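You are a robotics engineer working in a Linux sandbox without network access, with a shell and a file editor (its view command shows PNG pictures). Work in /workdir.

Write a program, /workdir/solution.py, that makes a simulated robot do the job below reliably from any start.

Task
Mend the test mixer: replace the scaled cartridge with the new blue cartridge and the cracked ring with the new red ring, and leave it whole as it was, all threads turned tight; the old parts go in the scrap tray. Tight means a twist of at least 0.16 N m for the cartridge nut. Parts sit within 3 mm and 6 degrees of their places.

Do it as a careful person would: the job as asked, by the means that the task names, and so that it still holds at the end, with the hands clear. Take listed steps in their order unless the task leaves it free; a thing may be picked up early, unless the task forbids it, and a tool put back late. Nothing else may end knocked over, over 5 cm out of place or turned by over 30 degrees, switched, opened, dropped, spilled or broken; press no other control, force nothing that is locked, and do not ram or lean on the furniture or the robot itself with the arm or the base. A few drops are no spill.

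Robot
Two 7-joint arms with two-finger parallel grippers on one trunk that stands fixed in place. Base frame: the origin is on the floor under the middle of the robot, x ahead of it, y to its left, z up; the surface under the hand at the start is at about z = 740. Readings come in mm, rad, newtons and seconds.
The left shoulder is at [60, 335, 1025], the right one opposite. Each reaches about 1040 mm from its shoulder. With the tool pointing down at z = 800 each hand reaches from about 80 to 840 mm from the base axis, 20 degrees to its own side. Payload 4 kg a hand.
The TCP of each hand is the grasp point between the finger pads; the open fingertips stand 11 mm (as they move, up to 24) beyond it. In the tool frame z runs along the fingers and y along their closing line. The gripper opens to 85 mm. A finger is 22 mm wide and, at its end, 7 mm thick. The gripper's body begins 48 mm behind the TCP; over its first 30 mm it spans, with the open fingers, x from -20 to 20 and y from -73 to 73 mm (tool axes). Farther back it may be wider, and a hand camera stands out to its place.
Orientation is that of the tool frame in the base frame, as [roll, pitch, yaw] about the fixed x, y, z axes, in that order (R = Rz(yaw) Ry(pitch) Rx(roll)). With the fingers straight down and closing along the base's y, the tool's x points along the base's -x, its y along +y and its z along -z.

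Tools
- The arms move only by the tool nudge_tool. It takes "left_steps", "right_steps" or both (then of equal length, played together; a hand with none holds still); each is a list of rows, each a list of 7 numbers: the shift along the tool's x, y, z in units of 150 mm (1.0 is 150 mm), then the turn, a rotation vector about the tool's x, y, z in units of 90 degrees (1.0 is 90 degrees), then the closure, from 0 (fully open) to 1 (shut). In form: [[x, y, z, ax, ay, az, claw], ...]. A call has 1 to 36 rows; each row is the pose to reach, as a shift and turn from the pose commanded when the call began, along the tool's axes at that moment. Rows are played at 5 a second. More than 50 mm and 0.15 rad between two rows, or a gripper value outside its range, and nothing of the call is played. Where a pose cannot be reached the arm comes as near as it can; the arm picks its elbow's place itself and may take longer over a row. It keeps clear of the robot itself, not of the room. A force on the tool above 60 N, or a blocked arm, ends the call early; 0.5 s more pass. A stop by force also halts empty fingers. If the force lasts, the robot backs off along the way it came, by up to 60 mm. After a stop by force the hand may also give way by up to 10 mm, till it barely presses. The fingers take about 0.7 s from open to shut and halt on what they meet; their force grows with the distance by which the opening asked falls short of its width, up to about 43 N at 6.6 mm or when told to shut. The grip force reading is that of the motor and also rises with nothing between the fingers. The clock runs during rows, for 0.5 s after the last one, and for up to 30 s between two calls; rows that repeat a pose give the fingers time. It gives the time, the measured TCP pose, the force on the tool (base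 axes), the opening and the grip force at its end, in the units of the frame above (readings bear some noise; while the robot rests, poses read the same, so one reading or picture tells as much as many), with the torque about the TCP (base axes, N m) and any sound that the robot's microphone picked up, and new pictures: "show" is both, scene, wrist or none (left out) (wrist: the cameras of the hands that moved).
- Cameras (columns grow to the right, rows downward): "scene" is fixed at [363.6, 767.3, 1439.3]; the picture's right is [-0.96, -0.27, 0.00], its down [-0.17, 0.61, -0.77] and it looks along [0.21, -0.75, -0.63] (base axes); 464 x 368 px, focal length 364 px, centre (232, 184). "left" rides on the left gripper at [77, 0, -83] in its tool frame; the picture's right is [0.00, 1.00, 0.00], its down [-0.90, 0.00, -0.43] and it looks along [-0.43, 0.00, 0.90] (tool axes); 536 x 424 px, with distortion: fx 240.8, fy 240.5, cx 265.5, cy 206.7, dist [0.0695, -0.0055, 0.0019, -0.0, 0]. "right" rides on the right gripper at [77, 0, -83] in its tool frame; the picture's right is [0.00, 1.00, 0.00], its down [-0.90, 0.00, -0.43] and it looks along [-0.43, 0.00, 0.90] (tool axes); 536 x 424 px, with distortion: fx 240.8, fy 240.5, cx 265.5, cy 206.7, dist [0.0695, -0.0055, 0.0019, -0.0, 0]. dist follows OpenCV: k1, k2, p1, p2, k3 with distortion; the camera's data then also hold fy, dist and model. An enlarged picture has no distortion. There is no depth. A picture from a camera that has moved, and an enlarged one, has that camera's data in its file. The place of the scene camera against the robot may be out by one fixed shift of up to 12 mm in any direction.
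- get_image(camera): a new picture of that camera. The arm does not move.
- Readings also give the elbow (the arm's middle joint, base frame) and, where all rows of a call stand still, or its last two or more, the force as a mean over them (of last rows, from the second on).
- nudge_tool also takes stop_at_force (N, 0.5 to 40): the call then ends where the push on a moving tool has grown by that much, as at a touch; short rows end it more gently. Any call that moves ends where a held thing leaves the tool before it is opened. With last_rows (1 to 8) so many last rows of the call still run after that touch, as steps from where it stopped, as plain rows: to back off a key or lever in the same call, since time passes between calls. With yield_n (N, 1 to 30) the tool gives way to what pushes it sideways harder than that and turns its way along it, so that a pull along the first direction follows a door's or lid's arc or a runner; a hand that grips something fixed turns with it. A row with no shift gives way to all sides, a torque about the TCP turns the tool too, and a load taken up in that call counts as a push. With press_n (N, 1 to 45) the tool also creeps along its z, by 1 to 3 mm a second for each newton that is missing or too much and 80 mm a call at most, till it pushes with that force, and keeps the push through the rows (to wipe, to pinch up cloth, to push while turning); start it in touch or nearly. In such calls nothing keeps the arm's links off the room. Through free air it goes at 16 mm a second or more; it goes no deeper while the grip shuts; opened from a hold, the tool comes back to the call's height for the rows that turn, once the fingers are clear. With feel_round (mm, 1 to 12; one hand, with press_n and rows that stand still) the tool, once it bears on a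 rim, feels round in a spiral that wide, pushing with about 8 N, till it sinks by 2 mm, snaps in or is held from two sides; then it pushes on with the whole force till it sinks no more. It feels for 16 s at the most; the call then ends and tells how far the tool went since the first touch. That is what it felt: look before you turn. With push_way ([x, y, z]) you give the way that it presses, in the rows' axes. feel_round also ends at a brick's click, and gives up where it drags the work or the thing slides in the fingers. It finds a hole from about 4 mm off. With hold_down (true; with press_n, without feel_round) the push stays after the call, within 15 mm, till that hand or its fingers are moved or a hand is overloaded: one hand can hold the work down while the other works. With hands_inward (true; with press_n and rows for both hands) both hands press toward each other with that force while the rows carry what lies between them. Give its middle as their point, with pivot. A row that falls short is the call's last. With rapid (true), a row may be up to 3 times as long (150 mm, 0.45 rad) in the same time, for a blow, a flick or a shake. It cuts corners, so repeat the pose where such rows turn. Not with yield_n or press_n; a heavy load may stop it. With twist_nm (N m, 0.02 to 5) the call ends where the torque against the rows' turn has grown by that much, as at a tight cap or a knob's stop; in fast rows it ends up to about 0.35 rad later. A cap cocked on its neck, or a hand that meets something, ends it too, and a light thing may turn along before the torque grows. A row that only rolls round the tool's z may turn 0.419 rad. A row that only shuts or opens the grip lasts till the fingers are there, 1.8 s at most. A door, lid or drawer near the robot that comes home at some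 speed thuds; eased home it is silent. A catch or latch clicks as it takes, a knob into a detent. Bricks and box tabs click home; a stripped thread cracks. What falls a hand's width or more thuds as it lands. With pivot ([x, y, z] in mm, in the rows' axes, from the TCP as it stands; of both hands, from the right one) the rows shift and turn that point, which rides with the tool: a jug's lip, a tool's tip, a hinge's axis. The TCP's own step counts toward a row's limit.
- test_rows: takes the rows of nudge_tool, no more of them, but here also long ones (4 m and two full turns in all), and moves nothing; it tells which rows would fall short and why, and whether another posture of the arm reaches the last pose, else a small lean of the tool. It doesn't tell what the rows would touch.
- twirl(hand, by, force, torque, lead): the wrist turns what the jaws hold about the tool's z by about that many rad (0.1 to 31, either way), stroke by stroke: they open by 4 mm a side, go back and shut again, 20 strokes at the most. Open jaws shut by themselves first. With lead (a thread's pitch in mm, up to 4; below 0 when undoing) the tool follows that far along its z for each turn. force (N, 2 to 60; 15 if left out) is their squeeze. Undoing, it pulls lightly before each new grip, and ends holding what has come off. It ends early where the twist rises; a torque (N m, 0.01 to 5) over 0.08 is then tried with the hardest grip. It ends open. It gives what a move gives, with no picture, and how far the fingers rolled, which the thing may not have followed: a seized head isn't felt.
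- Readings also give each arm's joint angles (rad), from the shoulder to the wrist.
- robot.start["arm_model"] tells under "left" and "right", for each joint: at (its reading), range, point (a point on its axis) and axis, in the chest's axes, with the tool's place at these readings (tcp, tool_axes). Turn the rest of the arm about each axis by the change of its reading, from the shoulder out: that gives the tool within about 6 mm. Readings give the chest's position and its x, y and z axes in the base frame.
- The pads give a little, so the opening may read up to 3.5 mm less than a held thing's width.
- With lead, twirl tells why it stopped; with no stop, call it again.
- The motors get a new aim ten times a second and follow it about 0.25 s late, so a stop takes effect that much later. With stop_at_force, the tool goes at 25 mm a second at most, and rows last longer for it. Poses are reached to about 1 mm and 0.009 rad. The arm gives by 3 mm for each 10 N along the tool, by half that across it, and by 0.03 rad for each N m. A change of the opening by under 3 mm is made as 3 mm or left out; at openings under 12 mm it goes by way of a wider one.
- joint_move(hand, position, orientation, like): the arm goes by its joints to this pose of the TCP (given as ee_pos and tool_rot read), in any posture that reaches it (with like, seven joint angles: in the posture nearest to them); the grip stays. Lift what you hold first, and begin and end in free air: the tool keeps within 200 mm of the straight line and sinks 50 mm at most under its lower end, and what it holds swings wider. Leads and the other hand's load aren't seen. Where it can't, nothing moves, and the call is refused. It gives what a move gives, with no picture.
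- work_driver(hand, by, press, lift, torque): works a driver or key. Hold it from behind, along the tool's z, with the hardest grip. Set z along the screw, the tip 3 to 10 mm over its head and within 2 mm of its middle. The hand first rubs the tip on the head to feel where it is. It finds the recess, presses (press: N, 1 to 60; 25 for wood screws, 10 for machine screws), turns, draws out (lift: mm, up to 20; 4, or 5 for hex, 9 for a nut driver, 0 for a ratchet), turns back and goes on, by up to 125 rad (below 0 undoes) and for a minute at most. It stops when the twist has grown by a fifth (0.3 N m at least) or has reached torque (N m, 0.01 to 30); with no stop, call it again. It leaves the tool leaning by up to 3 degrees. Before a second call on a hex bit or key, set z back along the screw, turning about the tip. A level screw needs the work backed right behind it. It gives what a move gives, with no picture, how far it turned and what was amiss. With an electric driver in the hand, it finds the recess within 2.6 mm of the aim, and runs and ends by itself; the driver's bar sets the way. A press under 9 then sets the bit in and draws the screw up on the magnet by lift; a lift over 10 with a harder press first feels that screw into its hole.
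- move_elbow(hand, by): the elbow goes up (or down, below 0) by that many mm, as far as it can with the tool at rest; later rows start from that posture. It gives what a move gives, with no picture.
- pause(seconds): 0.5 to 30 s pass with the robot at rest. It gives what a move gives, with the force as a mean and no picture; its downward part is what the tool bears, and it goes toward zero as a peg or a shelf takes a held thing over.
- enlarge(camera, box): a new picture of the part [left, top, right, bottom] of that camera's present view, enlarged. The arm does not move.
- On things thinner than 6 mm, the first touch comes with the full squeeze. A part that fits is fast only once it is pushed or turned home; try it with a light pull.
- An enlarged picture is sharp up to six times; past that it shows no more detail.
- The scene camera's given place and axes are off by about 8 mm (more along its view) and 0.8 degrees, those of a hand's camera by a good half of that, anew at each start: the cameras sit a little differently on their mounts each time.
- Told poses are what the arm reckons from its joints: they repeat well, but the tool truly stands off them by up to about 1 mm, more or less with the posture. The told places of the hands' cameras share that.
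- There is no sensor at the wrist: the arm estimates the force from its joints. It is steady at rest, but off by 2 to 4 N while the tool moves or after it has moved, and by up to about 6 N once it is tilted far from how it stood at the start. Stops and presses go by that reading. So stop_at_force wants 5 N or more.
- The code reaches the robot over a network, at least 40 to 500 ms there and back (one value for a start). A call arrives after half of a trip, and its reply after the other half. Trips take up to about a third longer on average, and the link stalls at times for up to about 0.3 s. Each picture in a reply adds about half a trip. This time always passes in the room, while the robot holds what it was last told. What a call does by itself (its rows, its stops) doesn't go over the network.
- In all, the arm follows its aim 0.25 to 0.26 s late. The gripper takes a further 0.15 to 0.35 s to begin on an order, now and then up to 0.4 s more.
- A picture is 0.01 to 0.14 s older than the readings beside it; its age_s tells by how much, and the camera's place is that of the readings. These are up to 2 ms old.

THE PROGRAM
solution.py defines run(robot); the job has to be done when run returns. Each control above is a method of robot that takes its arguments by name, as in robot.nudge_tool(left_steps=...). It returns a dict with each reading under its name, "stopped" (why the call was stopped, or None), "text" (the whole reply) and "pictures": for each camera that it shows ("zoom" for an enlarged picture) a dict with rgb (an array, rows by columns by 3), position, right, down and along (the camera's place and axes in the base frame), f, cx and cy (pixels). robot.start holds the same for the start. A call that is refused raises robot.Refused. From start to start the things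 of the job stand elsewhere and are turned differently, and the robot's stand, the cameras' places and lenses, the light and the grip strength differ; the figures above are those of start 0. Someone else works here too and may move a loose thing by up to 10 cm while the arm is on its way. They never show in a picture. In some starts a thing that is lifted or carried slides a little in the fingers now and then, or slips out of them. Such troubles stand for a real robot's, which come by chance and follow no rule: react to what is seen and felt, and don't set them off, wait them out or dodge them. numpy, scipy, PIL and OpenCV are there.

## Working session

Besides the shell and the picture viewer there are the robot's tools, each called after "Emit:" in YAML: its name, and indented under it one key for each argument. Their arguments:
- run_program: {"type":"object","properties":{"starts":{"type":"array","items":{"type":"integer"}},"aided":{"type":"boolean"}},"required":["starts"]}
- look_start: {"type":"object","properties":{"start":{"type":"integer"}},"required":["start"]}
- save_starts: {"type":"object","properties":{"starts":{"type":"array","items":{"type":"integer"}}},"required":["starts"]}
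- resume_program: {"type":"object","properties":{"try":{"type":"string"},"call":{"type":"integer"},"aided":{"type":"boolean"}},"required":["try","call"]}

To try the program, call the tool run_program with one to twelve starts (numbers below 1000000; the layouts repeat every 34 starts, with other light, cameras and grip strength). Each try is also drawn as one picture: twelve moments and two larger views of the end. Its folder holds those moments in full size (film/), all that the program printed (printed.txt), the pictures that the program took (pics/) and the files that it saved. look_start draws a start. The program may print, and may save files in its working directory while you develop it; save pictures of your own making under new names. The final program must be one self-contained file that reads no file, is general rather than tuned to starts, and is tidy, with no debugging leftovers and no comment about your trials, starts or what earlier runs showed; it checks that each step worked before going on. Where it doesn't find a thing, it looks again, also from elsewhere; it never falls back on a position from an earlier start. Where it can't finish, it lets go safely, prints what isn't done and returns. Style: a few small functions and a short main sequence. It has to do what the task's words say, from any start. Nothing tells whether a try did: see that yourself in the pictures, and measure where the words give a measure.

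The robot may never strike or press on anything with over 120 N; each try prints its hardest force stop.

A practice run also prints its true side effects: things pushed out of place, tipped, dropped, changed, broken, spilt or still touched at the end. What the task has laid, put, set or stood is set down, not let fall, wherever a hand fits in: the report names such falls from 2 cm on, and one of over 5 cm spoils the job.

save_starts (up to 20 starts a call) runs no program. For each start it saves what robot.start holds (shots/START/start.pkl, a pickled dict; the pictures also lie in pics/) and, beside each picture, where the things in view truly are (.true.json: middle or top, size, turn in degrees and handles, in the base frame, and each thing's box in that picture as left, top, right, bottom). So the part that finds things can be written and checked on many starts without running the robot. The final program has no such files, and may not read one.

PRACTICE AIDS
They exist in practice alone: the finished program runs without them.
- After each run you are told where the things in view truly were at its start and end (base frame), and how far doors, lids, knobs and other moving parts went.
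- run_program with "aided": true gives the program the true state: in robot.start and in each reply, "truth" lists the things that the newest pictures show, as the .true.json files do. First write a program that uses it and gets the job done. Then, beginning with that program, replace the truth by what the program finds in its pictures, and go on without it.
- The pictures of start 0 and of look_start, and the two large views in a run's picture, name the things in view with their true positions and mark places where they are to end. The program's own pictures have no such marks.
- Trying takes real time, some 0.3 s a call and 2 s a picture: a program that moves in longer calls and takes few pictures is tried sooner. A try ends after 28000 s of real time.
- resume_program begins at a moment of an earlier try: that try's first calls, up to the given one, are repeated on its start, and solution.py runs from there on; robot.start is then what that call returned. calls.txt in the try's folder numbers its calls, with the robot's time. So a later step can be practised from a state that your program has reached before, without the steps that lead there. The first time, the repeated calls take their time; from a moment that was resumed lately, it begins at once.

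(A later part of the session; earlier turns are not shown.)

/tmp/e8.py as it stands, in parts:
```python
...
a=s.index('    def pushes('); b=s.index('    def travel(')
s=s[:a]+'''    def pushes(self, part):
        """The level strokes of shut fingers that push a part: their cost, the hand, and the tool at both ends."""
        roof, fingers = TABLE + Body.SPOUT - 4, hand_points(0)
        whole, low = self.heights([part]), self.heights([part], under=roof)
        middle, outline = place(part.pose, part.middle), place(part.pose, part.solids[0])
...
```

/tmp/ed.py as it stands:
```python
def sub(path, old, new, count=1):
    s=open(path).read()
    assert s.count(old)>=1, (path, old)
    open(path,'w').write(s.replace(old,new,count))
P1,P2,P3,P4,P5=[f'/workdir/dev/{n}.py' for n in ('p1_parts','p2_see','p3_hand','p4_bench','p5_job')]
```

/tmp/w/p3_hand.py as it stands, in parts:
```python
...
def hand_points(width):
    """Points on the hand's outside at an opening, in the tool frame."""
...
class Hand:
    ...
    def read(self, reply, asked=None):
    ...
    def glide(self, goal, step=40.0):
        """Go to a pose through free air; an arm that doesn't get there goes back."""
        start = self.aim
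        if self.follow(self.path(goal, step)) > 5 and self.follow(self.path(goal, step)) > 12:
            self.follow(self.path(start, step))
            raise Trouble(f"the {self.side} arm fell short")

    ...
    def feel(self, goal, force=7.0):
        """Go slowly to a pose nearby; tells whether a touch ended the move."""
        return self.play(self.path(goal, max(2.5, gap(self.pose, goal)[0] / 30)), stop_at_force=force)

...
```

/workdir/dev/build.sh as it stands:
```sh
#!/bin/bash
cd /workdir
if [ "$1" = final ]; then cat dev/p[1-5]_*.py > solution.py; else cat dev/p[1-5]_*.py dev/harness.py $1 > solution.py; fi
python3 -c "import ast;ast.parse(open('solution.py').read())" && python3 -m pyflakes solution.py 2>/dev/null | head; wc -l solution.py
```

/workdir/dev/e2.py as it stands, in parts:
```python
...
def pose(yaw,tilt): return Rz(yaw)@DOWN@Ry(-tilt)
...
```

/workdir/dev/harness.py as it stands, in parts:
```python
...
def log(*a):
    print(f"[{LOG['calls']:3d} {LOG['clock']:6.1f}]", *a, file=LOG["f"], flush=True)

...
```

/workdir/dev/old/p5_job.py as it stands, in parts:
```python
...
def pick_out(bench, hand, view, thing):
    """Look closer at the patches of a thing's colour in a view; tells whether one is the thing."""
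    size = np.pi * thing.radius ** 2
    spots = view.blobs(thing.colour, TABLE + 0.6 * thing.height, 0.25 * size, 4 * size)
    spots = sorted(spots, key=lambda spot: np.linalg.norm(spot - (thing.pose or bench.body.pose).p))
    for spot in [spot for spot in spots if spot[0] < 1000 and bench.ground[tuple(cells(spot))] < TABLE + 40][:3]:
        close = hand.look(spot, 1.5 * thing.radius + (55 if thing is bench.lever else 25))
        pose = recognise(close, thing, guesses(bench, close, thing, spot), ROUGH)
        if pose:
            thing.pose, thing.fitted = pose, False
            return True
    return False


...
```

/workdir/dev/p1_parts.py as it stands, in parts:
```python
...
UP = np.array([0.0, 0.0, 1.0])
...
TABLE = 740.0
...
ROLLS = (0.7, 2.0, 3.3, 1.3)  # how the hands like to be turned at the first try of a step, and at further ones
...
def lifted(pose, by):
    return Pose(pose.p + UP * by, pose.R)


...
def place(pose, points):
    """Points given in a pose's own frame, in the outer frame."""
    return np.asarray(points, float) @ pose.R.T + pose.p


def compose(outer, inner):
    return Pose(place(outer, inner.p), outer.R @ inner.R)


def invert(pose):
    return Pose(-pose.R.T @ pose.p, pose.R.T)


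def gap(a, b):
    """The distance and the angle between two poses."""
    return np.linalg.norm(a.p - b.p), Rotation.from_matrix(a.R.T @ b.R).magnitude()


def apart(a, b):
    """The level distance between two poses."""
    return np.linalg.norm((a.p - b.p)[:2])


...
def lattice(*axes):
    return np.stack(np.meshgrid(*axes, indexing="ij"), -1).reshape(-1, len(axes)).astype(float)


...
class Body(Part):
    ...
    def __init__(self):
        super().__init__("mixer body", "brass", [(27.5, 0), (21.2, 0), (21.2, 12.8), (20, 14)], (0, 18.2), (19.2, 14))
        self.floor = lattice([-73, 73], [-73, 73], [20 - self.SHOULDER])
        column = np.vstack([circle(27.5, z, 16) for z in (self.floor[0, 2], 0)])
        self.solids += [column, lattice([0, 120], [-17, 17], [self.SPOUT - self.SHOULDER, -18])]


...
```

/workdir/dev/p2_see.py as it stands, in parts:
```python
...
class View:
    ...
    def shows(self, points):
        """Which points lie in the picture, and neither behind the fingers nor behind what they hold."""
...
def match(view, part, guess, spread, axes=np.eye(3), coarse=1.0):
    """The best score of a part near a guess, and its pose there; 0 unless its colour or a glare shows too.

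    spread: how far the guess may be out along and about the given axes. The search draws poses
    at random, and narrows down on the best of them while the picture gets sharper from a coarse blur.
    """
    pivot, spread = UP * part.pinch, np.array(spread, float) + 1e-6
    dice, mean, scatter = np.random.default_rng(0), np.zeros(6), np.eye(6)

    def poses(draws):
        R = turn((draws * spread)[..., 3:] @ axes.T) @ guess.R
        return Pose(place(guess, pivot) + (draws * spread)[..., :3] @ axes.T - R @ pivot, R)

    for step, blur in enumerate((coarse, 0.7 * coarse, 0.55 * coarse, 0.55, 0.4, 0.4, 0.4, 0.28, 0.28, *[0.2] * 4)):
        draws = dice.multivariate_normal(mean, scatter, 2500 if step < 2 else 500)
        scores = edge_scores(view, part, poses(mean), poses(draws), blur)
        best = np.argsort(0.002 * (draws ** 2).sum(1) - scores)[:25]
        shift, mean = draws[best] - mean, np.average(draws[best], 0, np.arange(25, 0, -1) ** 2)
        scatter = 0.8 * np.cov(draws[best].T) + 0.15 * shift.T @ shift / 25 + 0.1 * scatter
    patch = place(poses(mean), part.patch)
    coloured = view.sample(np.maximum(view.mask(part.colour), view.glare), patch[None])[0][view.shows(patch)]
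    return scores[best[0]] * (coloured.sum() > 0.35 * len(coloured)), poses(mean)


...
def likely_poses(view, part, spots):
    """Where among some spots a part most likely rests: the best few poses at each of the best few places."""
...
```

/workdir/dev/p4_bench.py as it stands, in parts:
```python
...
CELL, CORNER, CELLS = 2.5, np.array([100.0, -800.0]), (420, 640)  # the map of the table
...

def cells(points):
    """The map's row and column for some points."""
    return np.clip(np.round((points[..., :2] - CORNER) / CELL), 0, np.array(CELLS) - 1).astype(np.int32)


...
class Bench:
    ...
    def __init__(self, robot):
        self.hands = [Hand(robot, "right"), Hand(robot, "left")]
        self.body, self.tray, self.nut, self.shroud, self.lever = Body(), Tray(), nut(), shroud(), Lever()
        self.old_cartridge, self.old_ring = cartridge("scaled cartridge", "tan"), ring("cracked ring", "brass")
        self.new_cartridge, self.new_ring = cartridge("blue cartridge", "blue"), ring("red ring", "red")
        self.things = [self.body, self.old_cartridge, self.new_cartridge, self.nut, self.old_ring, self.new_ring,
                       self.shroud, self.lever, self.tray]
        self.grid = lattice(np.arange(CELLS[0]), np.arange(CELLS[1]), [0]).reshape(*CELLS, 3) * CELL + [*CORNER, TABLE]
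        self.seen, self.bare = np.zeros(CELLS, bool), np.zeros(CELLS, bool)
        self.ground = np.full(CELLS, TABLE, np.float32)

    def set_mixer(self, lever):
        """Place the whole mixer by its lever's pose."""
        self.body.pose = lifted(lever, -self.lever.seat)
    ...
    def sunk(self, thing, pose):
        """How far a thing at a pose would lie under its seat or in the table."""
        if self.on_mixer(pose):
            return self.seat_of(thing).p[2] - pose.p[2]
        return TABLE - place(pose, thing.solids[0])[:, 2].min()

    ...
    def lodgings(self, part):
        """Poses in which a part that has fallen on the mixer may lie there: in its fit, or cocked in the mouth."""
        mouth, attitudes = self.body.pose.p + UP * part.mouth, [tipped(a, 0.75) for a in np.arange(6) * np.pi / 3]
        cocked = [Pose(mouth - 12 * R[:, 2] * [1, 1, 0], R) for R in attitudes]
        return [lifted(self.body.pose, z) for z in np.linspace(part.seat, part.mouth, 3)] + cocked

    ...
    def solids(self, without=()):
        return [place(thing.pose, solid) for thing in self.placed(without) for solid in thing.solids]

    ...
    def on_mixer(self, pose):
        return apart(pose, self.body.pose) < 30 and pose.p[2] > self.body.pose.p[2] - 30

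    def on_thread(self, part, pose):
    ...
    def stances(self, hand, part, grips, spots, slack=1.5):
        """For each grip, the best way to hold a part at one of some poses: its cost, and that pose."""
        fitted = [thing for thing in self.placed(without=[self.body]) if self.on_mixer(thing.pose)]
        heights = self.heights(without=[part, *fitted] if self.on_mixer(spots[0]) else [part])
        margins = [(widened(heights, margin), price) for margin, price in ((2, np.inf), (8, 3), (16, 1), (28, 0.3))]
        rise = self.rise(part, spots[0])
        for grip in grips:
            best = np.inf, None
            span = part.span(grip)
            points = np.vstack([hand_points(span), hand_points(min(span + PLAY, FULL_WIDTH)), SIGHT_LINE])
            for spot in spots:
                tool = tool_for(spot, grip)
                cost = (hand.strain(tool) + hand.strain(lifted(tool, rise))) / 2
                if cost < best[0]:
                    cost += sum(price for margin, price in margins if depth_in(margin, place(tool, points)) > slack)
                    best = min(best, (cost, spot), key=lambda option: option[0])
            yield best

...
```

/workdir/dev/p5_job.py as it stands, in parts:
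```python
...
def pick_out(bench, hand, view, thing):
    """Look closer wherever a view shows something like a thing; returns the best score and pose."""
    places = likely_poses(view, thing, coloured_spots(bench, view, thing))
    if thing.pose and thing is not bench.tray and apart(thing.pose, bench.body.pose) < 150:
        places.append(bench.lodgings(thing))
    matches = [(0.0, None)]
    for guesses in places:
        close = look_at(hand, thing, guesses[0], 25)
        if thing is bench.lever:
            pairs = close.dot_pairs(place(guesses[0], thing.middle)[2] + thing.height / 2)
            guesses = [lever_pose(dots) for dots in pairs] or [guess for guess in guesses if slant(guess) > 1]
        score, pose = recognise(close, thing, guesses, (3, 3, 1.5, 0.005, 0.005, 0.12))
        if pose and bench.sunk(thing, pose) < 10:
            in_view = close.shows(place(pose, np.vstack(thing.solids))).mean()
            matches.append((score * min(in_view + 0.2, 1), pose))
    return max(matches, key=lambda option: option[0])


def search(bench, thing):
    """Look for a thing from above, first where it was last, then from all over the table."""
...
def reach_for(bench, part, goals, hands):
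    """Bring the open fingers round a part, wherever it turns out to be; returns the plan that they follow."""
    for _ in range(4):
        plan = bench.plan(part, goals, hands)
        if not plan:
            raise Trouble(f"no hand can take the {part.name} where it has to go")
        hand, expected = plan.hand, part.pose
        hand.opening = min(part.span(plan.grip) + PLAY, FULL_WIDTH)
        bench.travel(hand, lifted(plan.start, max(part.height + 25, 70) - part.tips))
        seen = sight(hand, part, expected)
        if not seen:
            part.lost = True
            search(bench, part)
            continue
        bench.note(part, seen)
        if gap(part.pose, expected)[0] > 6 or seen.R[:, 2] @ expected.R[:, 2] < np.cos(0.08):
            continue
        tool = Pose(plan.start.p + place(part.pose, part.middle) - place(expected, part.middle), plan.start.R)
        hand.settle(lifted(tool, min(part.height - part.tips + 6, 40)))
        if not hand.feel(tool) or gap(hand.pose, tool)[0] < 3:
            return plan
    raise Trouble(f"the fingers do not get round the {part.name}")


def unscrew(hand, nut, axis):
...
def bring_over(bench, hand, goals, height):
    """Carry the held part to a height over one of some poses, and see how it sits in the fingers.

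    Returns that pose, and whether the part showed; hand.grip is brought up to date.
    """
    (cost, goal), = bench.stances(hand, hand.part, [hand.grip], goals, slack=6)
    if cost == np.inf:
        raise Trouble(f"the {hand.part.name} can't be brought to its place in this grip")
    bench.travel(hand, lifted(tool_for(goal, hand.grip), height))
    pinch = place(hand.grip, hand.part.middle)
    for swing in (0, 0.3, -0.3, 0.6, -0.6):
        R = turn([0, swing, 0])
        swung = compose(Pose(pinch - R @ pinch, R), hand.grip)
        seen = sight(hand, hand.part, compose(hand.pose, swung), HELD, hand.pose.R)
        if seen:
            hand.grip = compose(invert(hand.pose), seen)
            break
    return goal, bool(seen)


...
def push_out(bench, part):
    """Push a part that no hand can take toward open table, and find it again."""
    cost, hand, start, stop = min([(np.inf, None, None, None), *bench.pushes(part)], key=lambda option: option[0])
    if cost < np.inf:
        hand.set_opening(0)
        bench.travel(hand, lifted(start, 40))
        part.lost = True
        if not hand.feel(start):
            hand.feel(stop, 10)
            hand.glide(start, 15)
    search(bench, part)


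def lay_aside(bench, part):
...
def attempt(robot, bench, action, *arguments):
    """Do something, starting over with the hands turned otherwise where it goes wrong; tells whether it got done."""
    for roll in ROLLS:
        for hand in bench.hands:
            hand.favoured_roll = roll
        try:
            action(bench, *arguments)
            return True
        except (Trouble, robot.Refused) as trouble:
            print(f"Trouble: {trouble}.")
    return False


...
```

View /tmp/a.png

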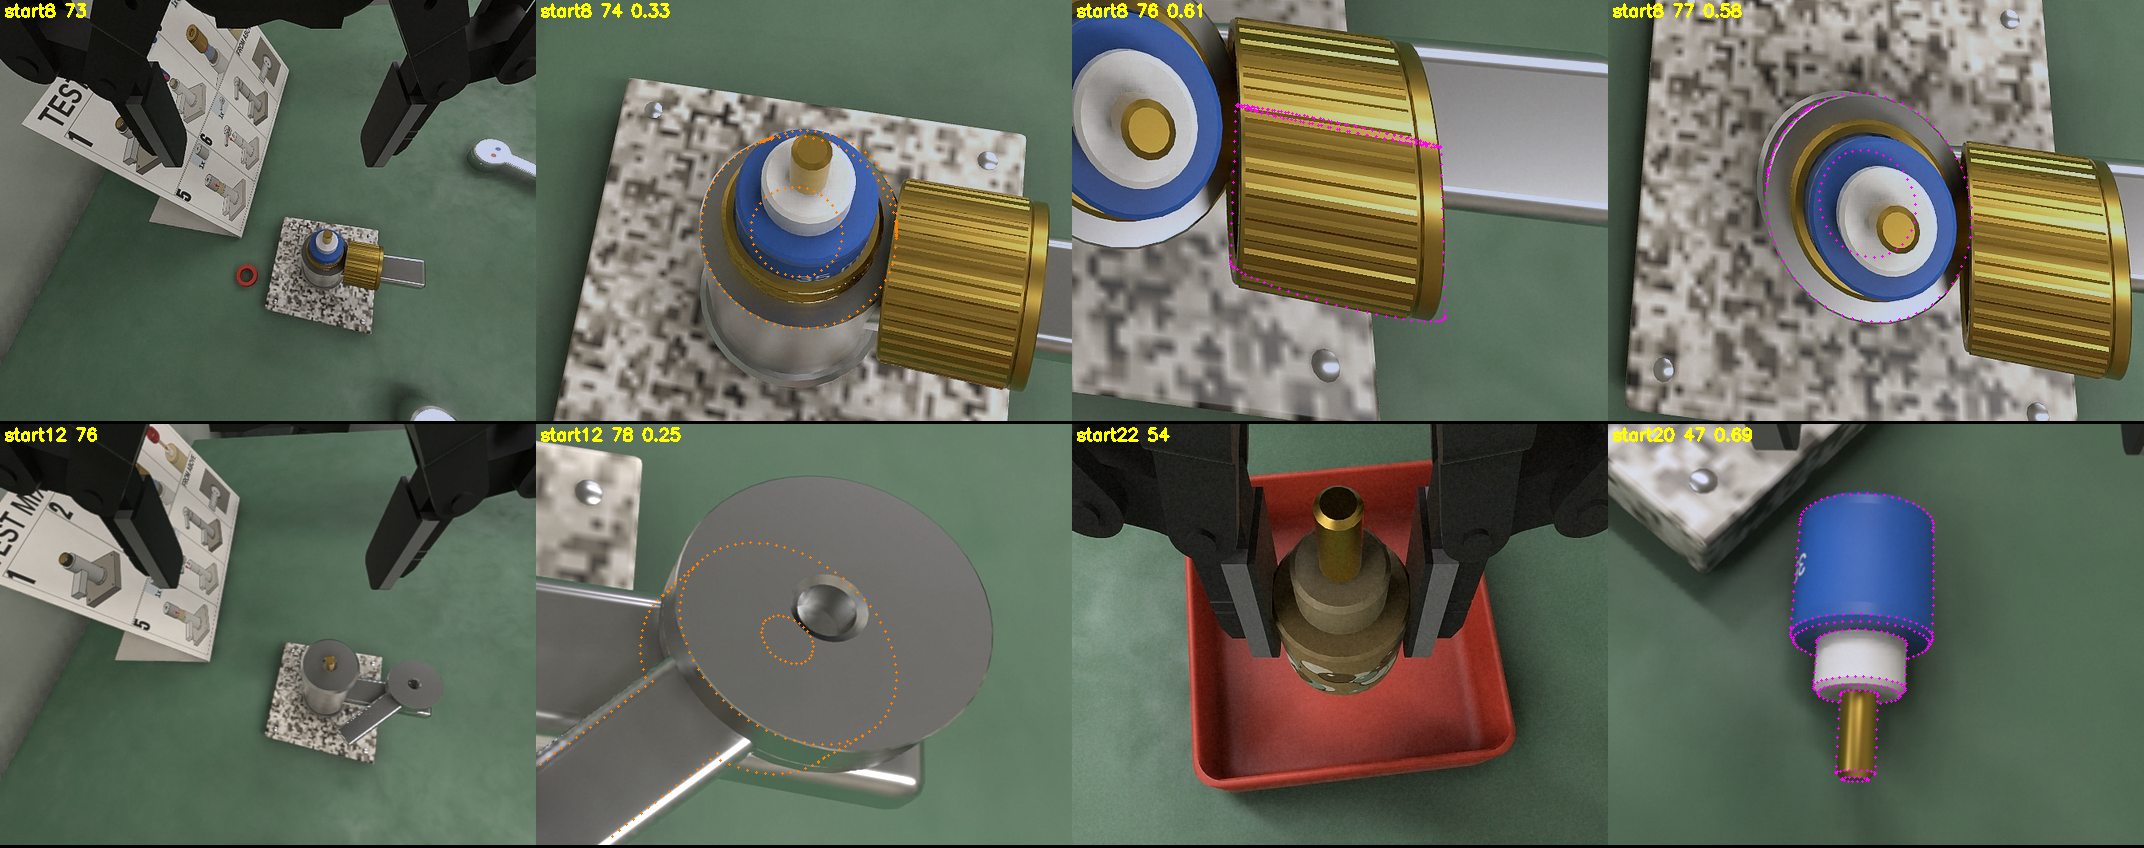

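```bash
cd /workdir && cat > /tmp/w/e5.py <<'EOF'
exec(open('/tmp/ed.py').read())
# more tries
sub(P5,"    for roll in ROLLS:\n","    for roll in ROLLS * 2:\n")
# colour check
sub(P2,"(coloured.sum() > 0.35 * len(coloured))","(coloured.sum() >= 0.35 * len(coloured))")
# spout
sub(P1,'''        column = np.vstack(''','''        self.ledge = lattice(np.arange(40, 121, 2.5), np.arange(-15, 16, 2.5), [-20])  # spots on top of the spout
        column = np.vstack(''')
sub(P4,'''        return apart(pose, self.body.pose) < 30 and pose.p[2] > self.body.pose.p[2] - 30
''','''        x, y, z = place(pose, 15 * UP) - self.body.pose.p
        return np.hypot(x, y) < 30 and z > -15
''')
sub(P5,'''    if thing.pose and thing is not bench.tray and apart(thing.pose, bench.body.pose) < 150:
        places.append(bench.lodgings(thing))
''','''    if thing.lost:  # it may have fallen on the mixer
        places += [bench.lodgings(thing), *likely_poses(view, thing, place(bench.body.pose, bench.body.ledge))[:1]]
''')
sub(P5,'''        if pose and bench.sunk(thing, pose) < 10:
            in_view = close.shows(place(pose, np.vstack(thing.solids))).mean()
            matches.append((score * min(in_view + 0.2, 1), pose))
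''','''        if pose:
            in_view = close.shows(place(pose, np.vstack(thing.solids))).mean()
            matches.append((score * min(in_view + 0.2, 1) - 0.02 * max(bench.sunk(thing, pose) - 3, 0), pose))
''')
sub(P5,'''        part.lost = True
        if not hand.feel(start):
            hand.feel(stop, 10)
            hand.glide(start, 15)
    search(bench, part)
''','''        if not hand.feel(start):
            hand.feel(stop, 10)
            hand.glide(start, 15)
    part.lost = True
    search(bench, part)
''')
# blocked grips
sub(P4,'''        self.ground = np.full(CELLS, TABLE, np.float32)

''','''        self.ground = np.full(CELLS, TABLE, np.float32)
        self.blocked = []  # poses of the tool that the fingers did not get down to

''')
sub(P4,'''                if cost < best[0]:
''','''                if cost < best[0] and not any(alike(tool, other) for other in self.blocked):
''')
sub(P4,'''def cells(points):''','''def alike(a, b):
    """Whether two poses of the tool put the fingers in about the same places."""
    return gap(a, b)[0] < 8 and np.abs(np.diag(a.R.T @ b.R)).min() > 0.97


def cells(points):''')
sub(P5,'''        if not hand.feel(tool) or gap(hand.pose, tool)[0] < 3:
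            return plan
''','''        if not hand.feel(tool) or gap(hand.pose, tool)[0] < 3:
            bench.blocked.clear()
            return plan
        bench.blocked.append(tool)
''')
# part slid up between the pads
sub(P5,'''        if seen:
            hand.grip = compose(invert(hand.pose), seen)
''','''        if seen:  # one that has slid up between the pads still counts as reaching down to the fingertips
            short = lowest(seen, np.vstack(hand.part.solids)) - lowest(hand.pose, hand_points(hand.width))
            hand.grip = compose(invert(hand.pose), lifted(seen, -max(short, 0)))
''')
sub(P1,'''def compose(outer, inner):''','''def lowest(pose, points):
    return place(pose, points)[:, 2].min()


def compose(outer, inner):''')
sub(P4,"TABLE - place(pose, thing.solids[0])[:, 2].min()","TABLE - lowest(pose, thing.solids[0])")
EOF
python3 /tmp/w/e5.py; dev/build.sh; grep -h "see .*moved" runs/02[2-9]*/log.txt runs/031*/log.txt >/dev/null; python3 - <<'EOF'
import glob,re,numpy as np
for f in sorted(glob.glob('/workdir/runs/02[1-9]*/log.txt')+glob.glob('/workdir/runs/031*/log.txt')):
    L=open(f).read().split('\n'); held=False
    for l in L:
        if 'bring_over' in l: held=True
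        elif held and '  see ' in l:
            held=False
            m=re.search(r'moved \[(.*?)\]',l)
            if m:
                d=np.array(m.group(1).split(),float)
                if np.linalg.norm(d)>4.5: print(f[14:-8],re.sub(r'\([0-9. ]*\)','',l)[:190])
            else: print(f[14:-8],l)
EOF
```

```text
1438 solution.py
021_start28 [ 71  156.7]   see 29 l shroud  score 0.68  p [400.21 139.51 819.27] axis [-0.  0.  1.] yaw 174.9 moved [ 0.01 -0.28  7.1 ] ERR [-0.79 -0.49 -0.73] true tilt/yaw [  0. -92.] 0.6s
021_start28 [237  647.4]   see 56 l shroud  score 0.76  p [627.46  48.52 913.51] axis [ 0.01 -0.    1.  ] yaw -179.7 moved [ -0.4   -0.63 -10.41] ERR [-1.54 -0.48 -1.49] true tilt/yaw [  1. -84.] 0.5s
022_start45 [173  328.0]   see 45 r blue cartridge  score 0.57  p [668.36 -98.22 875.7 ] axis [ 0.4  -0.11  0.91] yaw 16.9 moved [-11.85   2.29   1.  ] ERR [-3.02  0.16  0.59] true tilt/yaw [  24. -107.
022_start51 [138  256.4]   see 36 r cartridge nut  score 0.76  p [ 560.9  -219.92  801.62] axis [-0.    0.01  1.  ] yaw 161.5 moved [  1.08  -0.02 -10.39] ERR [-0.1   0.08  1.62] true tilt/yaw [  0. -35
025_start14 [ 86  159.4]   see 33 r blue cartridge  score 0.66  p [382.68 -21.02 762.88] axis [-0.03 -1.    0.01] yaw -73.2 moved [2.68 0.48 5.38] ERR [-1.17  1.04  5.06] true tilt/yaw [90. -1.] 1.5s
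025_start20 [ 85  171.3]   see 31 r blue cartridge  score 0.60  p [ 471.18 -120.62  810.63] axis [ 0.21 -0.03  0.98] yaw -2.9 moved [10.43 -0.46 -1.03] ERR [ 0.18 -0.47 -1.16] true tilt/yaw [  13. -124.
025_start35 [ 55   96.7]   see 26 blue cartridge nothing 1
025_start35 [ 78  138.3]   see 34 blue cartridge nothing 1
026_start20 [105  217.4]   see 34 r blue cartridge  score 0.57  p [ 474.75 -234.51  831.23] axis [ 0.19 -0.98 -0.02] yaw 140.2 moved [-1.23  6.91  1.77] ERR [-0.86  1.15  0.59] true tilt/yaw [91. 12.] 0
027_start0 [ 73  142.4]   see 34 l shroud  score 0.57  p [587.69 -73.86 786.4 ] axis [0.01 1.   0.01] yaw 84.8 moved [-11.17   4.85  -1.76] ERR [-42.31 -73.86 -66.6 ] true tilt/yaw [  0. -82.] 0.8s
027_start0 [145  303.9]   see 46 l cartridge nut  score 0.76  p [358.51   1.21 802.43] axis [-0. -0.  1.] yaw -12.2 moved [-0.67  0.66 -9.53] ERR [-0.49  1.21 -0.57] true tilt/yaw [ 0. -1.] 0.3s
027_start0 [329  700.0]   see 108 cartridge nut nothing 3
027_start0 [362  769.7]   see 122 r cartridge nut  score 0.70  p [ 660.04 -328.84  838.  ] axis [ 0.02 -1.   -0.03] yaw 67.8 moved [-0.2  -7.56  0.62] ERR [0.33 0.17 0.5 ] true tilt/yaw [89.  1.] 0.4s
027_start0 [448 1049.0]   see 138 l shroud  score 0.39  p [641.98 -79.54 787.59] axis [0.01 1.   0.  ] yaw 171.8 moved [ 8.34  1.67 -0.58] ERR [ 11.98 -79.54 -65.41] true tilt/yaw [  0. -75.] 1.2s
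027_start1 [ 74  139.3]   see 31 l shroud  score 0.66  p [136.62 528.99 771.48] axis [0.9  0.43 0.  ] yaw 22.9 moved [-2.12  6.27  3.48] ERR [-394.92  359.2     5.54] true tilt/yaw [180.  -9.] 0.6s
027_start10 [222  429.2]   see 58 r cartridge nut  score 0.24  p [632.05 -90.08 758.22] axis [0. 0. 1.] yaw 21.6 moved [-15.45   4.92  -1.66] ERR [   0.07  -43.04 -106.78] true tilt/yaw [13.  0.] 1.1s
027_start13 [284  548.5]   see 68 r cartridge nut  score 0.72  p [ 458.6  -286.53  836.33] axis [ 0.1  -0.99 -0.11] yaw -94.5 moved [ 1.37 -4.63 -0.06] ERR [ 0.34 -1.34 -2.6 ] true tilt/yaw [  97. -170.
027_start14 [ 86  173.4]   see 34 r shroud  score 0.72  p [ 439.5  -160.64  805.06] axis [-0.02  0.    1.  ] yaw -5.7 moved [-0.09  0.09 -6.85] ERR [-0.5   0.36  1.06] true tilt/yaw [  1. -82.] 0.3s
027_start14 [269  533.0]   see 64 cartridge nut nothing 3
027_start19 [165  325.0]   see 45 blue cartridge nothing 3
027_start19 [278  620.7]   see 72 r shroud  score 0.32  p [719.84  26.43 784.74] axis [-0. -1.  0.] yaw -37.8 moved [ 4.84 -0.62 -3.32] ERR [ 39.84  76.43 -68.26] true tilt/yaw [  0. -82.] 1.1s
027_start2 [112  229.2]   see 36 l cracked ring  score 0.70  p [679.25  49.37 893.82] axis [ 0. -0.  1.] yaw -178.0 moved [-0.47 -0.98 -6.8 ] ERR [-0.75 -0.63  3.82] true tilt/yaw [  0. -96.] 0.6s
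027_start7 [153  282.6]   see 58 r cartridge nut ASKEW score 0.82  p [ 496.51 -347.4   730.45] axis [0.07 0.15 0.99] yaw 0.5 moved [-3.49 -7.4  -9.55] ERR [-4.49 -6.4  -9.55] true tilt/yaw [  0. -84.] 
027_start7 [205  379.3]   see 70 r blue cartridge ASKEW score 0.24  p [629.36 -92.54 860.86] axis [0.17 0.03 0.99] yaw -176.8 moved [-0.16  7.53  1.41] ERR [21.97  8.32  7.33] true tilt/yaw [ 52. -20.]
027_start9 [165  327.2]   see 41 r cartridge nut ASKEW score 0.28  p [648.61 -98.49 753.5 ] axis [-0.3   0.11  0.95] yaw 11.0 moved [ 6.11  1.51 -6.17] ERR [  18.61  -48.49 -105.5 ] true tilt/yaw [  0.
027_start9 [413  905.2]   see 89 l shroud ASKEW score 0.70  p [381.23  48.62 736.7 ] axis [-0.04 -0.14  0.99] yaw -2.9 moved [ 1.23  6.12 -3.3 ] ERR [ 2.23  7.62 -3.3 ] true tilt/yaw [  0. -53.] 1.6s
031_start0 [175  361.4]   see 56 r cartridge nut ASKEW score 0.49  p [ 203.04 -167.76  784.76] axis [ 0.71  0.04 -0.71] yaw -154.9 moved [-12.07   1.9   20.16] ERR [27.78 15.97 28.06] true tilt/yaw [ 1
031_start1 [204  410.9]   see 59 blue cartridge nothing 9
031_start12 [279  603.5]   see 72 r shroud  score 0.68  p [680.03 -98.77 933.27] axis [-0.   -0.01  1.  ] yaw -16.4 moved [ 0.2  -0.09  7.18] ERR [0.03 0.23 1.27] true tilt/yaw [   0. -116.] 0.6s
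031_start13 [ 72  128.1]   see 28 r shroud  score 0.26  p [876.   -35.31 764.95] axis [-0.06 -1.    0.  ] yaw 177.9 moved [ 3.5  -2.36 -3.05] ERR [246.   -35.31 -88.05] true tilt/yaw [  0. -96.] 1.6s
031_start13 [174  325.9]   see 51 r cartridge nut  score 0.82  p [ 554.08 -416.96  738.3 ] axis [-0. -0.  1.] yaw 0.8 moved [ 1.58 -4.46 -1.7 ] ERR [ 3.08  2.04 -1.7 ] true tilt/yaw [ 0. -7.] 0.9s
031_start13 [189  354.7]   see 55 l scaled cartridge  score 0.60  p [704.55 135.71 762.03] axis [-0.19  0.98 -0.  ] yaw -43.7 moved [-2.74 -1.42  4.53] ERR [ 0.04 -1.97  4.9 ] true tilt/yaw [90. 11.] 1.
031_start13 [275  512.3]   see 77 r cartridge nut ASKEW score 0.82  p [ 558.6  -409.74  730.58] axis [0.05 0.1  0.99] yaw 1.0 moved [-1.4  -4.74 -9.42] ERR [-2.4  -4.74 -9.42] true tilt/yaw [ 0. -7.] 1.
031_start20 [133  261.9]   see 36 r cartridge nut  score 0.79  p [404.71 -61.02 813.01] axis [-0.01 -0.    1.  ] yaw 11.0 moved [ 4.42 -0.66  0.74] ERR [ 1.71 -1.02 -0.99] true tilt/yaw [0. 9.] 0.4s
031_start20 [172  343.2]   see 45 r blue cartridge  score 0.69  p [728.96 -36.23 761.49] axis [ 0.59 -0.81 -0.  ] yaw 124.4 moved [4.54 3.19 3.99] ERR [-0.01  2.36  3.36] true tilt/yaw [90. 36.] 1.0s
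031_start25 [ 77  119.7]   see 37 r shroud ASKEW score 0.31  p [ 739.95 -177.25  765.73] axis [-0.99 -0.07 -0.11] yaw 56.0 moved [ 3.73 -8.6  -2.27] ERR [ 109.95 -177.25  -87.27] true tilt/yaw [  0. -90
031_start25 [150  272.4]   see 51 r cartridge nut  score 0.26  p [660.4  -38.89 780.06] axis [-0.97 -0.25  0.  ] yaw 113.7 moved [ 4.9  16.11 -4.54] ERR [ 30.4  -38.89 -78.94] true tilt/yaw [  0. -52.] 
031_start25 [232  439.6]   see 63 r blue cartridge  score 0.62  p [ 539.59 -138.04  759.83] axis [-0.91  0.42  0.  ] yaw 165.8 moved [3.57 3.71 2.33] ERR [1.75 1.15 1.93] true tilt/yaw [90. 65.] 1.4s
031_start25 [262  504.3]   see 70 l blue cartridge  score 0.69  p [630.94   0.45 867.8 ] axis [-0.01  0.    1.  ] yaw 89.8 moved [ 0.62  0.12 -6.36] ERR [ 0.94 -0.55 -1.2 ] true tilt/yaw [ 0. 56.] 0.6s
031_start25 [334  734.1]   see 83 r shroud ASKEW score 0.30  p [ 741.7  -192.2   764.35] axis [-0.99 -0.06 -0.13] yaw 70.8 moved [ 2.15 10.3  -3.65] ERR [ 111.7  -192.2   -88.65] true tilt/yaw [  0. -93
031_start3 [281  579.9]   see 83 l cartridge nut  score 0.75  p [522.11 322.77 808.81] axis [0.03 0.05 1.  ] yaw 58.1 moved [ 2.45  2.52 -3.29] ERR [ 1.11  2.77 -2.19] true tilt/yaw [ 1. 93.] 0.4s
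031_start4 [280  549.6]   see 93 l scaled cartridge  score 0.65  p [753.73 239.66 800.05] axis [0.01 0.   1.  ] yaw 90.3 moved [-0.03 -0.81 -4.47] ERR [-0.27 -0.34 -1.95] true tilt/yaw [  0. 124.] 0.7s
031_start6 [288  604.5]   see 90 r cartridge nut ASKEW score 0.80  p [ 473.52 -424.66  731.43] axis [0.1  0.13 0.99] yaw 1.2 moved [-3.98 -7.16 -8.57] ERR [-5.48 -5.66 -8.57] true tilt/yaw [  0. -66.] 
031_start8 [118  250.2]   see 43 l cracked ring  score 0.72  p [590.61 266.7  811.12] axis [0.02 0.   1.  ] yaw 70.7 moved [-0.66  0.45  6.86] ERR [-0.39  1.7   0.12] true tilt/yaw [1. 0.] 0.4s
031_start8 [141  293.4]   see 48 l cracked ring  score 0.71  p [593.86 216.66 798.32] axis [0. 0. 1.] yaw 118.6 moved [-0.29  0.19 -5.21] ERR [-1.14  0.67 -0.88] true tilt/yaw [179.  16.] 0.3s
031_start8 [284  608.7]   see 74 r cartridge nut ASKEW score 0.33  p [ 678.54 -108.41  839.79] axis [0.06 0.4  0.92] yaw 62.8 moved [  3.05  -0.73 -25.28] ERR [42.63 -9.24  2.27] true tilt/yaw [83. 58.
```

```bash
cd /workdir && awk 'length>120 {print FILENAME": "FNR}' dev/p[1-5]*.py; wc -l dev/p[1-5]*.py; cat dev/build.sh; cat dev/p1_parts.py
```

```text
  271 dev/p1_parts.py
  178 dev/p2_see.py
  189 dev/p3_hand.py
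  221 dev/p4_bench.py
  471 dev/p5_job.py
 1330 total
#!/bin/bash
cd /workdir
if [ "$1" = final ]; then cat dev/p[1-5]_*.py > solution.py; else cat dev/p[1-5]_*.py dev/harness.py $1 > solution.py; fi
python3 -c "import ast;ast.parse(open('solution.py').read())" && python3 -m pyflakes solution.py 2>/dev/null | head; wc -l solution.py
"""Mend the test mixer: take it apart, swap its cartridge and ring, and build it up again.

Lengths are in mm and angles in rad, in the base frame unless told otherwise. A pose is a
position and a rotation matrix. A thing's pose is the middle of its foot, with z along its axis.
"""
import contextlib
import itertools
from collections import namedtuple

import cv2
import numpy as np
from scipy.optimize import least_squares
from scipy.spatial.distance import cdist
from scipy.spatial.transform import Rotation

Pose = namedtuple("Pose", "p R")
UP = np.array([0.0, 0.0, 1.0])
DOWN = np.diag([-1.0, 1.0, -1.0])  # the tool's axes with the fingers straight down
TABLE = 740.0
TIGHT = 0.4  # N m, for the cartridge nut
PITCH = 1.5  # of its thread
THREAD = 6 * np.pi  # the nut's way from the first touch till it is tight
ROLLS = (0.7, 2.0, 3.3, 1.3)  # how the hands like to be turned at the first try of a step, and at further ones


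class Trouble(Exception):
    """A step did not work out."""


# ---------------------------------------------------------------- geometry

def turn(vector):
    return Rotation.from_rotvec(vector).as_matrix()


def yawed(angle):
    return turn(UP * angle)


def tipped(angle, by):
    """The axes of a thing whose top is tipped toward a heading."""
    return yawed(angle) @ turn([0, by, 0])


def heading(vector):
    return np.arctan2(vector[1], vector[0])


def nearest_angle(angle, to):
    return to + (angle - to + np.pi) % (2 * np.pi) - np.pi


def lifted(pose, by):
    return Pose(pose.p + UP * by, pose.R)


def shifted(pose, by):
    return Pose(pose.p + by, pose.R)


def place(pose, points):
    """Points given in a pose's own frame, in the outer frame."""
    return np.asarray(points, float) @ pose.R.T + pose.p


def lowest(pose, points):
    return place(pose, points)[:, 2].min()


def compose(outer, inner):
    return Pose(place(outer, inner.p), outer.R @ inner.R)


def invert(pose):
    return Pose(-pose.R.T @ pose.p, pose.R.T)


def gap(a, b):
    """The distance and the angle between two poses."""
    return np.linalg.norm(a.p - b.p), Rotation.from_matrix(a.R.T @ b.R).magnitude()


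def apart(a, b):
    """The level distance between two poses."""
    return np.linalg.norm((a.p - b.p)[:2])


def slant(pose):
    """The angle between a pose's z axis and the vertical."""
    return np.arccos(np.clip(pose.R[2, 2], -1, 1))


def lattice(*axes):
    return np.stack(np.meshgrid(*axes, indexing="ij"), -1).reshape(-1, len(axes)).astype(float)


def circle(radius, z, count):
    a = np.arange(count) * 2 * np.pi / count
    return np.c_[radius * np.cos(a), radius * np.sin(a), np.full(count, float(z))]


def line(a, b):
    """Points from one place to another, and their tangents."""
    points = np.linspace(a, b, int(np.linalg.norm(b - a) / 2.5) + 2)
    return points, np.tile(b - a, (len(points), 1))


def fingertip(width):
    """How far the fingertips stand beyond the TCP at an opening."""
    return np.interp(width, [20, 35, 45, 56, 70, 85], [24.4, 23.2, 22.0, 20.2, 16.5, 11.1])


# ---------------------------------------------------------------- the things

class Part:
    """A turned part of the mixer.

    outline: (radius, height) of its outer edges, from the foot up; holes: the radii of the holes
    in its foot and top; patch: (radius, height) of a circle that shows its colour; tips: how far
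    over its foot the fingertips go; pinch: the height of the middle of the pads' touch; seat: its
    foot's height over the body's shoulder when fitted; mouth: that height where its close fit
    begins; clear: where it is free of the mixer; push: the force that sends it home.
    """
    TILTS = (0.0, np.pi / 2, np.pi)  # at which it can be put down

    def __init__(self, name, colour, outline, holes, patch, tips=0, pinch=0, seat=0, mouth=0, clear=74, push=0):
        self.name, self.colour, self.outline = name, colour, np.array(outline, float)
        self.holes, self.patch, self.tips, self.pinch = holes, circle(*patch, 24), tips, pinch
        self.seat, self.mouth, self.clear, self.push = seat, mouth, clear, push
        self.radius, self.height = self.outline.max(0)
        self.solids = [np.vstack([circle(r, z, 16) for r, z in [(outline[0][0], 0)] + outline])]  # convex pieces
        self.middle = UP * np.mean([z for r, z in outline if r == self.radius])  # of its widest section
        self.pose, self.lost = None, False

    def strokes(self, eye):
        """Points on the edges that may show from an eye, and their tangents; all in the part's frame."""
        rims = [*self.outline] + [(r, z) for r, z in zip(self.holes, self.outline[[0, -1], 1]) if r]
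        strokes = [(rim, np.cross(UP, rim)) for rim in (circle(r, z, int(10 + 2.5 * r)) for r, z in rims)]
        for (r, low), (r_above, high) in zip(self.outline, self.outline[1:]):
            if r == r_above and np.hypot(*eye[:2]) > r:
                for a in heading(eye) + np.array([-1, 1]) * np.arccos(r / np.hypot(*eye[:2])):
                    strokes.append(line(*lattice([r * np.cos(a)], [r * np.sin(a)], [low + 1.5, high - 1.5])))
        return strokes

    def hides(self, points):
        r, heights = self.outline.T
        wall = np.interp(points[..., 2], heights + np.arange(len(r)) * 1e-6, r, left=0, right=0)
        return np.hypot(points[..., 0], points[..., 1]) < wall - 0.25

    def attitudes(self):
        """The ways in which the part can rest: upright, upside down or on its side."""
        sides = [tipped(a, np.pi / 2) for a in np.arange(0, 6.2, np.pi / 12) if self.height > self.radius]
        return [np.eye(3)] + [DOWN] * (self.holes[0] != self.holes[1]) + sides

    def resting(self, spot, R):
        """The part's pose when it rests in an attitude with its middle over a spot."""
        return Pose(spot - np.r_[(R @ self.middle)[:2], (np.vstack(self.solids) @ R[2]).min()], R)

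    def turns(self, pose, count=24):
        """Some poses that count as the same as one."""
        return [Pose(pose.p, pose.R @ yawed(2 * np.pi * k / count)) for k in range(count)]

    def grips(self, leans):
        """The ways to hold the part, as its poses in the tool frame."""
        for lean in leans:
            R, tip = turn([0, lean, 0]) @ DOWN, fingertip(2 * self.radius)
            if abs(lean) > 0.5:
                yield Pose(UP * (tip - 7) - R @ self.middle, R)
            else:
                beyond = (self.pinch - self.tips - 11 * abs(np.sin(lean))) / np.cos(lean)
                yield Pose(UP * (tip - beyond) - R @ (UP * self.pinch), R)
            if abs(lean) == np.pi / 2 and self.height > 2 * self.radius:  # a slim part that lies, by its ends
                R = yawed(np.pi / 2) @ R
                yield Pose(UP * (fingertip(self.height) - 7) - R @ (UP * self.height / 2), R)

    def span(self, grip):
        """The opening at which the fingers hold the part in a grip."""
        return self.height if abs(grip.R[1, 2]) > 0.9 else 2 * self.radius


class Lever(Part):
    """A hub with a handle along its x, a red and a blue dot on top, and a socket underneath."""
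    DOTS = np.array([[4.0, -7.5, 25.0], [4.0, 7.5, 25.0]])
    TIP = np.array([95.0, 0.0, 16.0])
    TILTS = (0.0, 1.05, np.pi)

    def __init__(self):
        super().__init__("lever", "chrome", [(26, 0), (26, 22), (24, 24.2)], (0, 0), (18, 24),
                         tips=3, pinch=13, seat=52, mouth=67.5, clear=76, push=25)
        self.solids.append(lattice(np.linspace(20, 95, 6), [-11, 11], [16, 24]))

    def strokes(self, eye):
        if eye[2] > 0:
            rim = circle(4, 0, 24)
            return super().strokes(eye) + [(rim + dot, np.cross(UP, rim)) for dot in self.DOTS]
        rim, handle = circle(6.2, 0, 30), [line(*lattice([26, 93], [y], [16.5])) for y in (-10.7, 10.7)]
        return super().strokes(eye) + handle + [(rim, np.cross(UP, rim))]

    def hides(self, points):
        return super().hides(points) | (np.abs(points - [58, 0, 20]) < [37, 10.5, 3.5]).all(-1)

    def attitudes(self):
        return [np.eye(3)] + [tipped(a, np.pi) for a in np.arange(0, 6.2, 0.1)]

    def turns(self, pose, count=1):
        return [pose]

    def grips(self, leans):
        for grip, yaw in itertools.product(super().grips(leans), (0, -0.3, 0.3, np.pi, np.pi - 0.3, np.pi + 0.3)):
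            yield Pose(grip.p, grip.R @ yawed(yaw))


class Body(Part):
    """The mixer's body from its shoulder, with the spout along its x and the plate below."""
    SHOULDER, SPOUT = 112.0, 76.0  # heights over the table: of the shoulder, and of the spout's underside

    def __init__(self):
        super().__init__("mixer body", "brass", [(27.5, 0), (21.2, 0), (21.2, 12.8), (20, 14)], (0, 18.2), (19.2, 14))
        self.floor = lattice([-73, 73], [-73, 73], [20 - self.SHOULDER])
        self.ledge = lattice(np.arange(40, 121, 2.5), np.arange(-15, 16, 2.5), [-20])  # spots on top of the spout
        column = np.vstack([circle(27.5, z, 16) for z in (self.floor[0, 2], 0)])
        self.solids += [column, lattice([0, 120], [-17, 17], [self.SPOUT - self.SHOULDER, -18])]


class Tray(Part):
    """The scrap tray; the edges of its rim tell where it stands."""

    def __init__(self):
        super().__init__("scrap tray", "red", [(75, 0), (75, 35)], (0, 0), (50, 4), pinch=30)
        self.floor = lattice([-61, 61], [-56, 56], [4])
        corners = np.array([[1, 1, 1], [-1, 1, 1], [-1, -1, 1], [1, -1, 1]])
        self.rims = [corners * [65, 60, 36.5], corners * [61, 56, 36.5]]
        self.solids = [np.vstack([rim[[k - 1, k]] for rim in self.rims]) for k in range(4)]

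    def strokes(self, eye):
        return [line(rim[k - 1], rim[k]) for rim in self.rims for k in range(4)]

    def hides(self, points):
        return np.zeros(points.shape[:-1], bool)

    def attitudes(self):
        return [yawed(a) for a in np.arange(0, 3.1, np.pi / 36)]

    def resting(self, spot, R):
        return Pose(spot * [1, 1, 0] + UP * TABLE, R)


def cartridge(name, colour):
    outline = [(17.5, 3), (17.5, 34), (16.6, 35.5), (11, 35.5), (11, 46.8), (9.9, 48.3),
               (4.5, 48.3), (4.5, 66.5), (3.1, 67.9)]
    return Part(name, colour, outline, (0, 0), (14, 30), tips=16, pinch=25, seat=0, mouth=14, clear=22, push=12)


def ring(name, colour):
    return Part(name, colour, [(16.9, 0.5), (16.9, 9.6)], (11.3, 11.3), (14, 9),
                tips=2, pinch=6, seat=38, mouth=48, push=10)


def nut():
    return Part("cartridge nut", "brass", [(24.6, 0), (24.6, 36)], (21.6, 11.5), (18, 32),
                tips=12, pinch=24, seat=2, mouth=14)


def ringed_nut():
    outline = [(24.6, 0), (24.6, 36), (16.9, 36.5), (16.9, 45.6)]
    return Part("nut with its ring", "brass", outline, (21.6, 11.3), (21, 35), pinch=24, seat=2)


def shroud():
    return Part("shroud", "chrome", [(28, 0), (28, 49.1), (25.5, 52)], (25.5, 7.5), (17, 44),
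                tips=19, pinch=35, seat=0, mouth=38, push=24)
```

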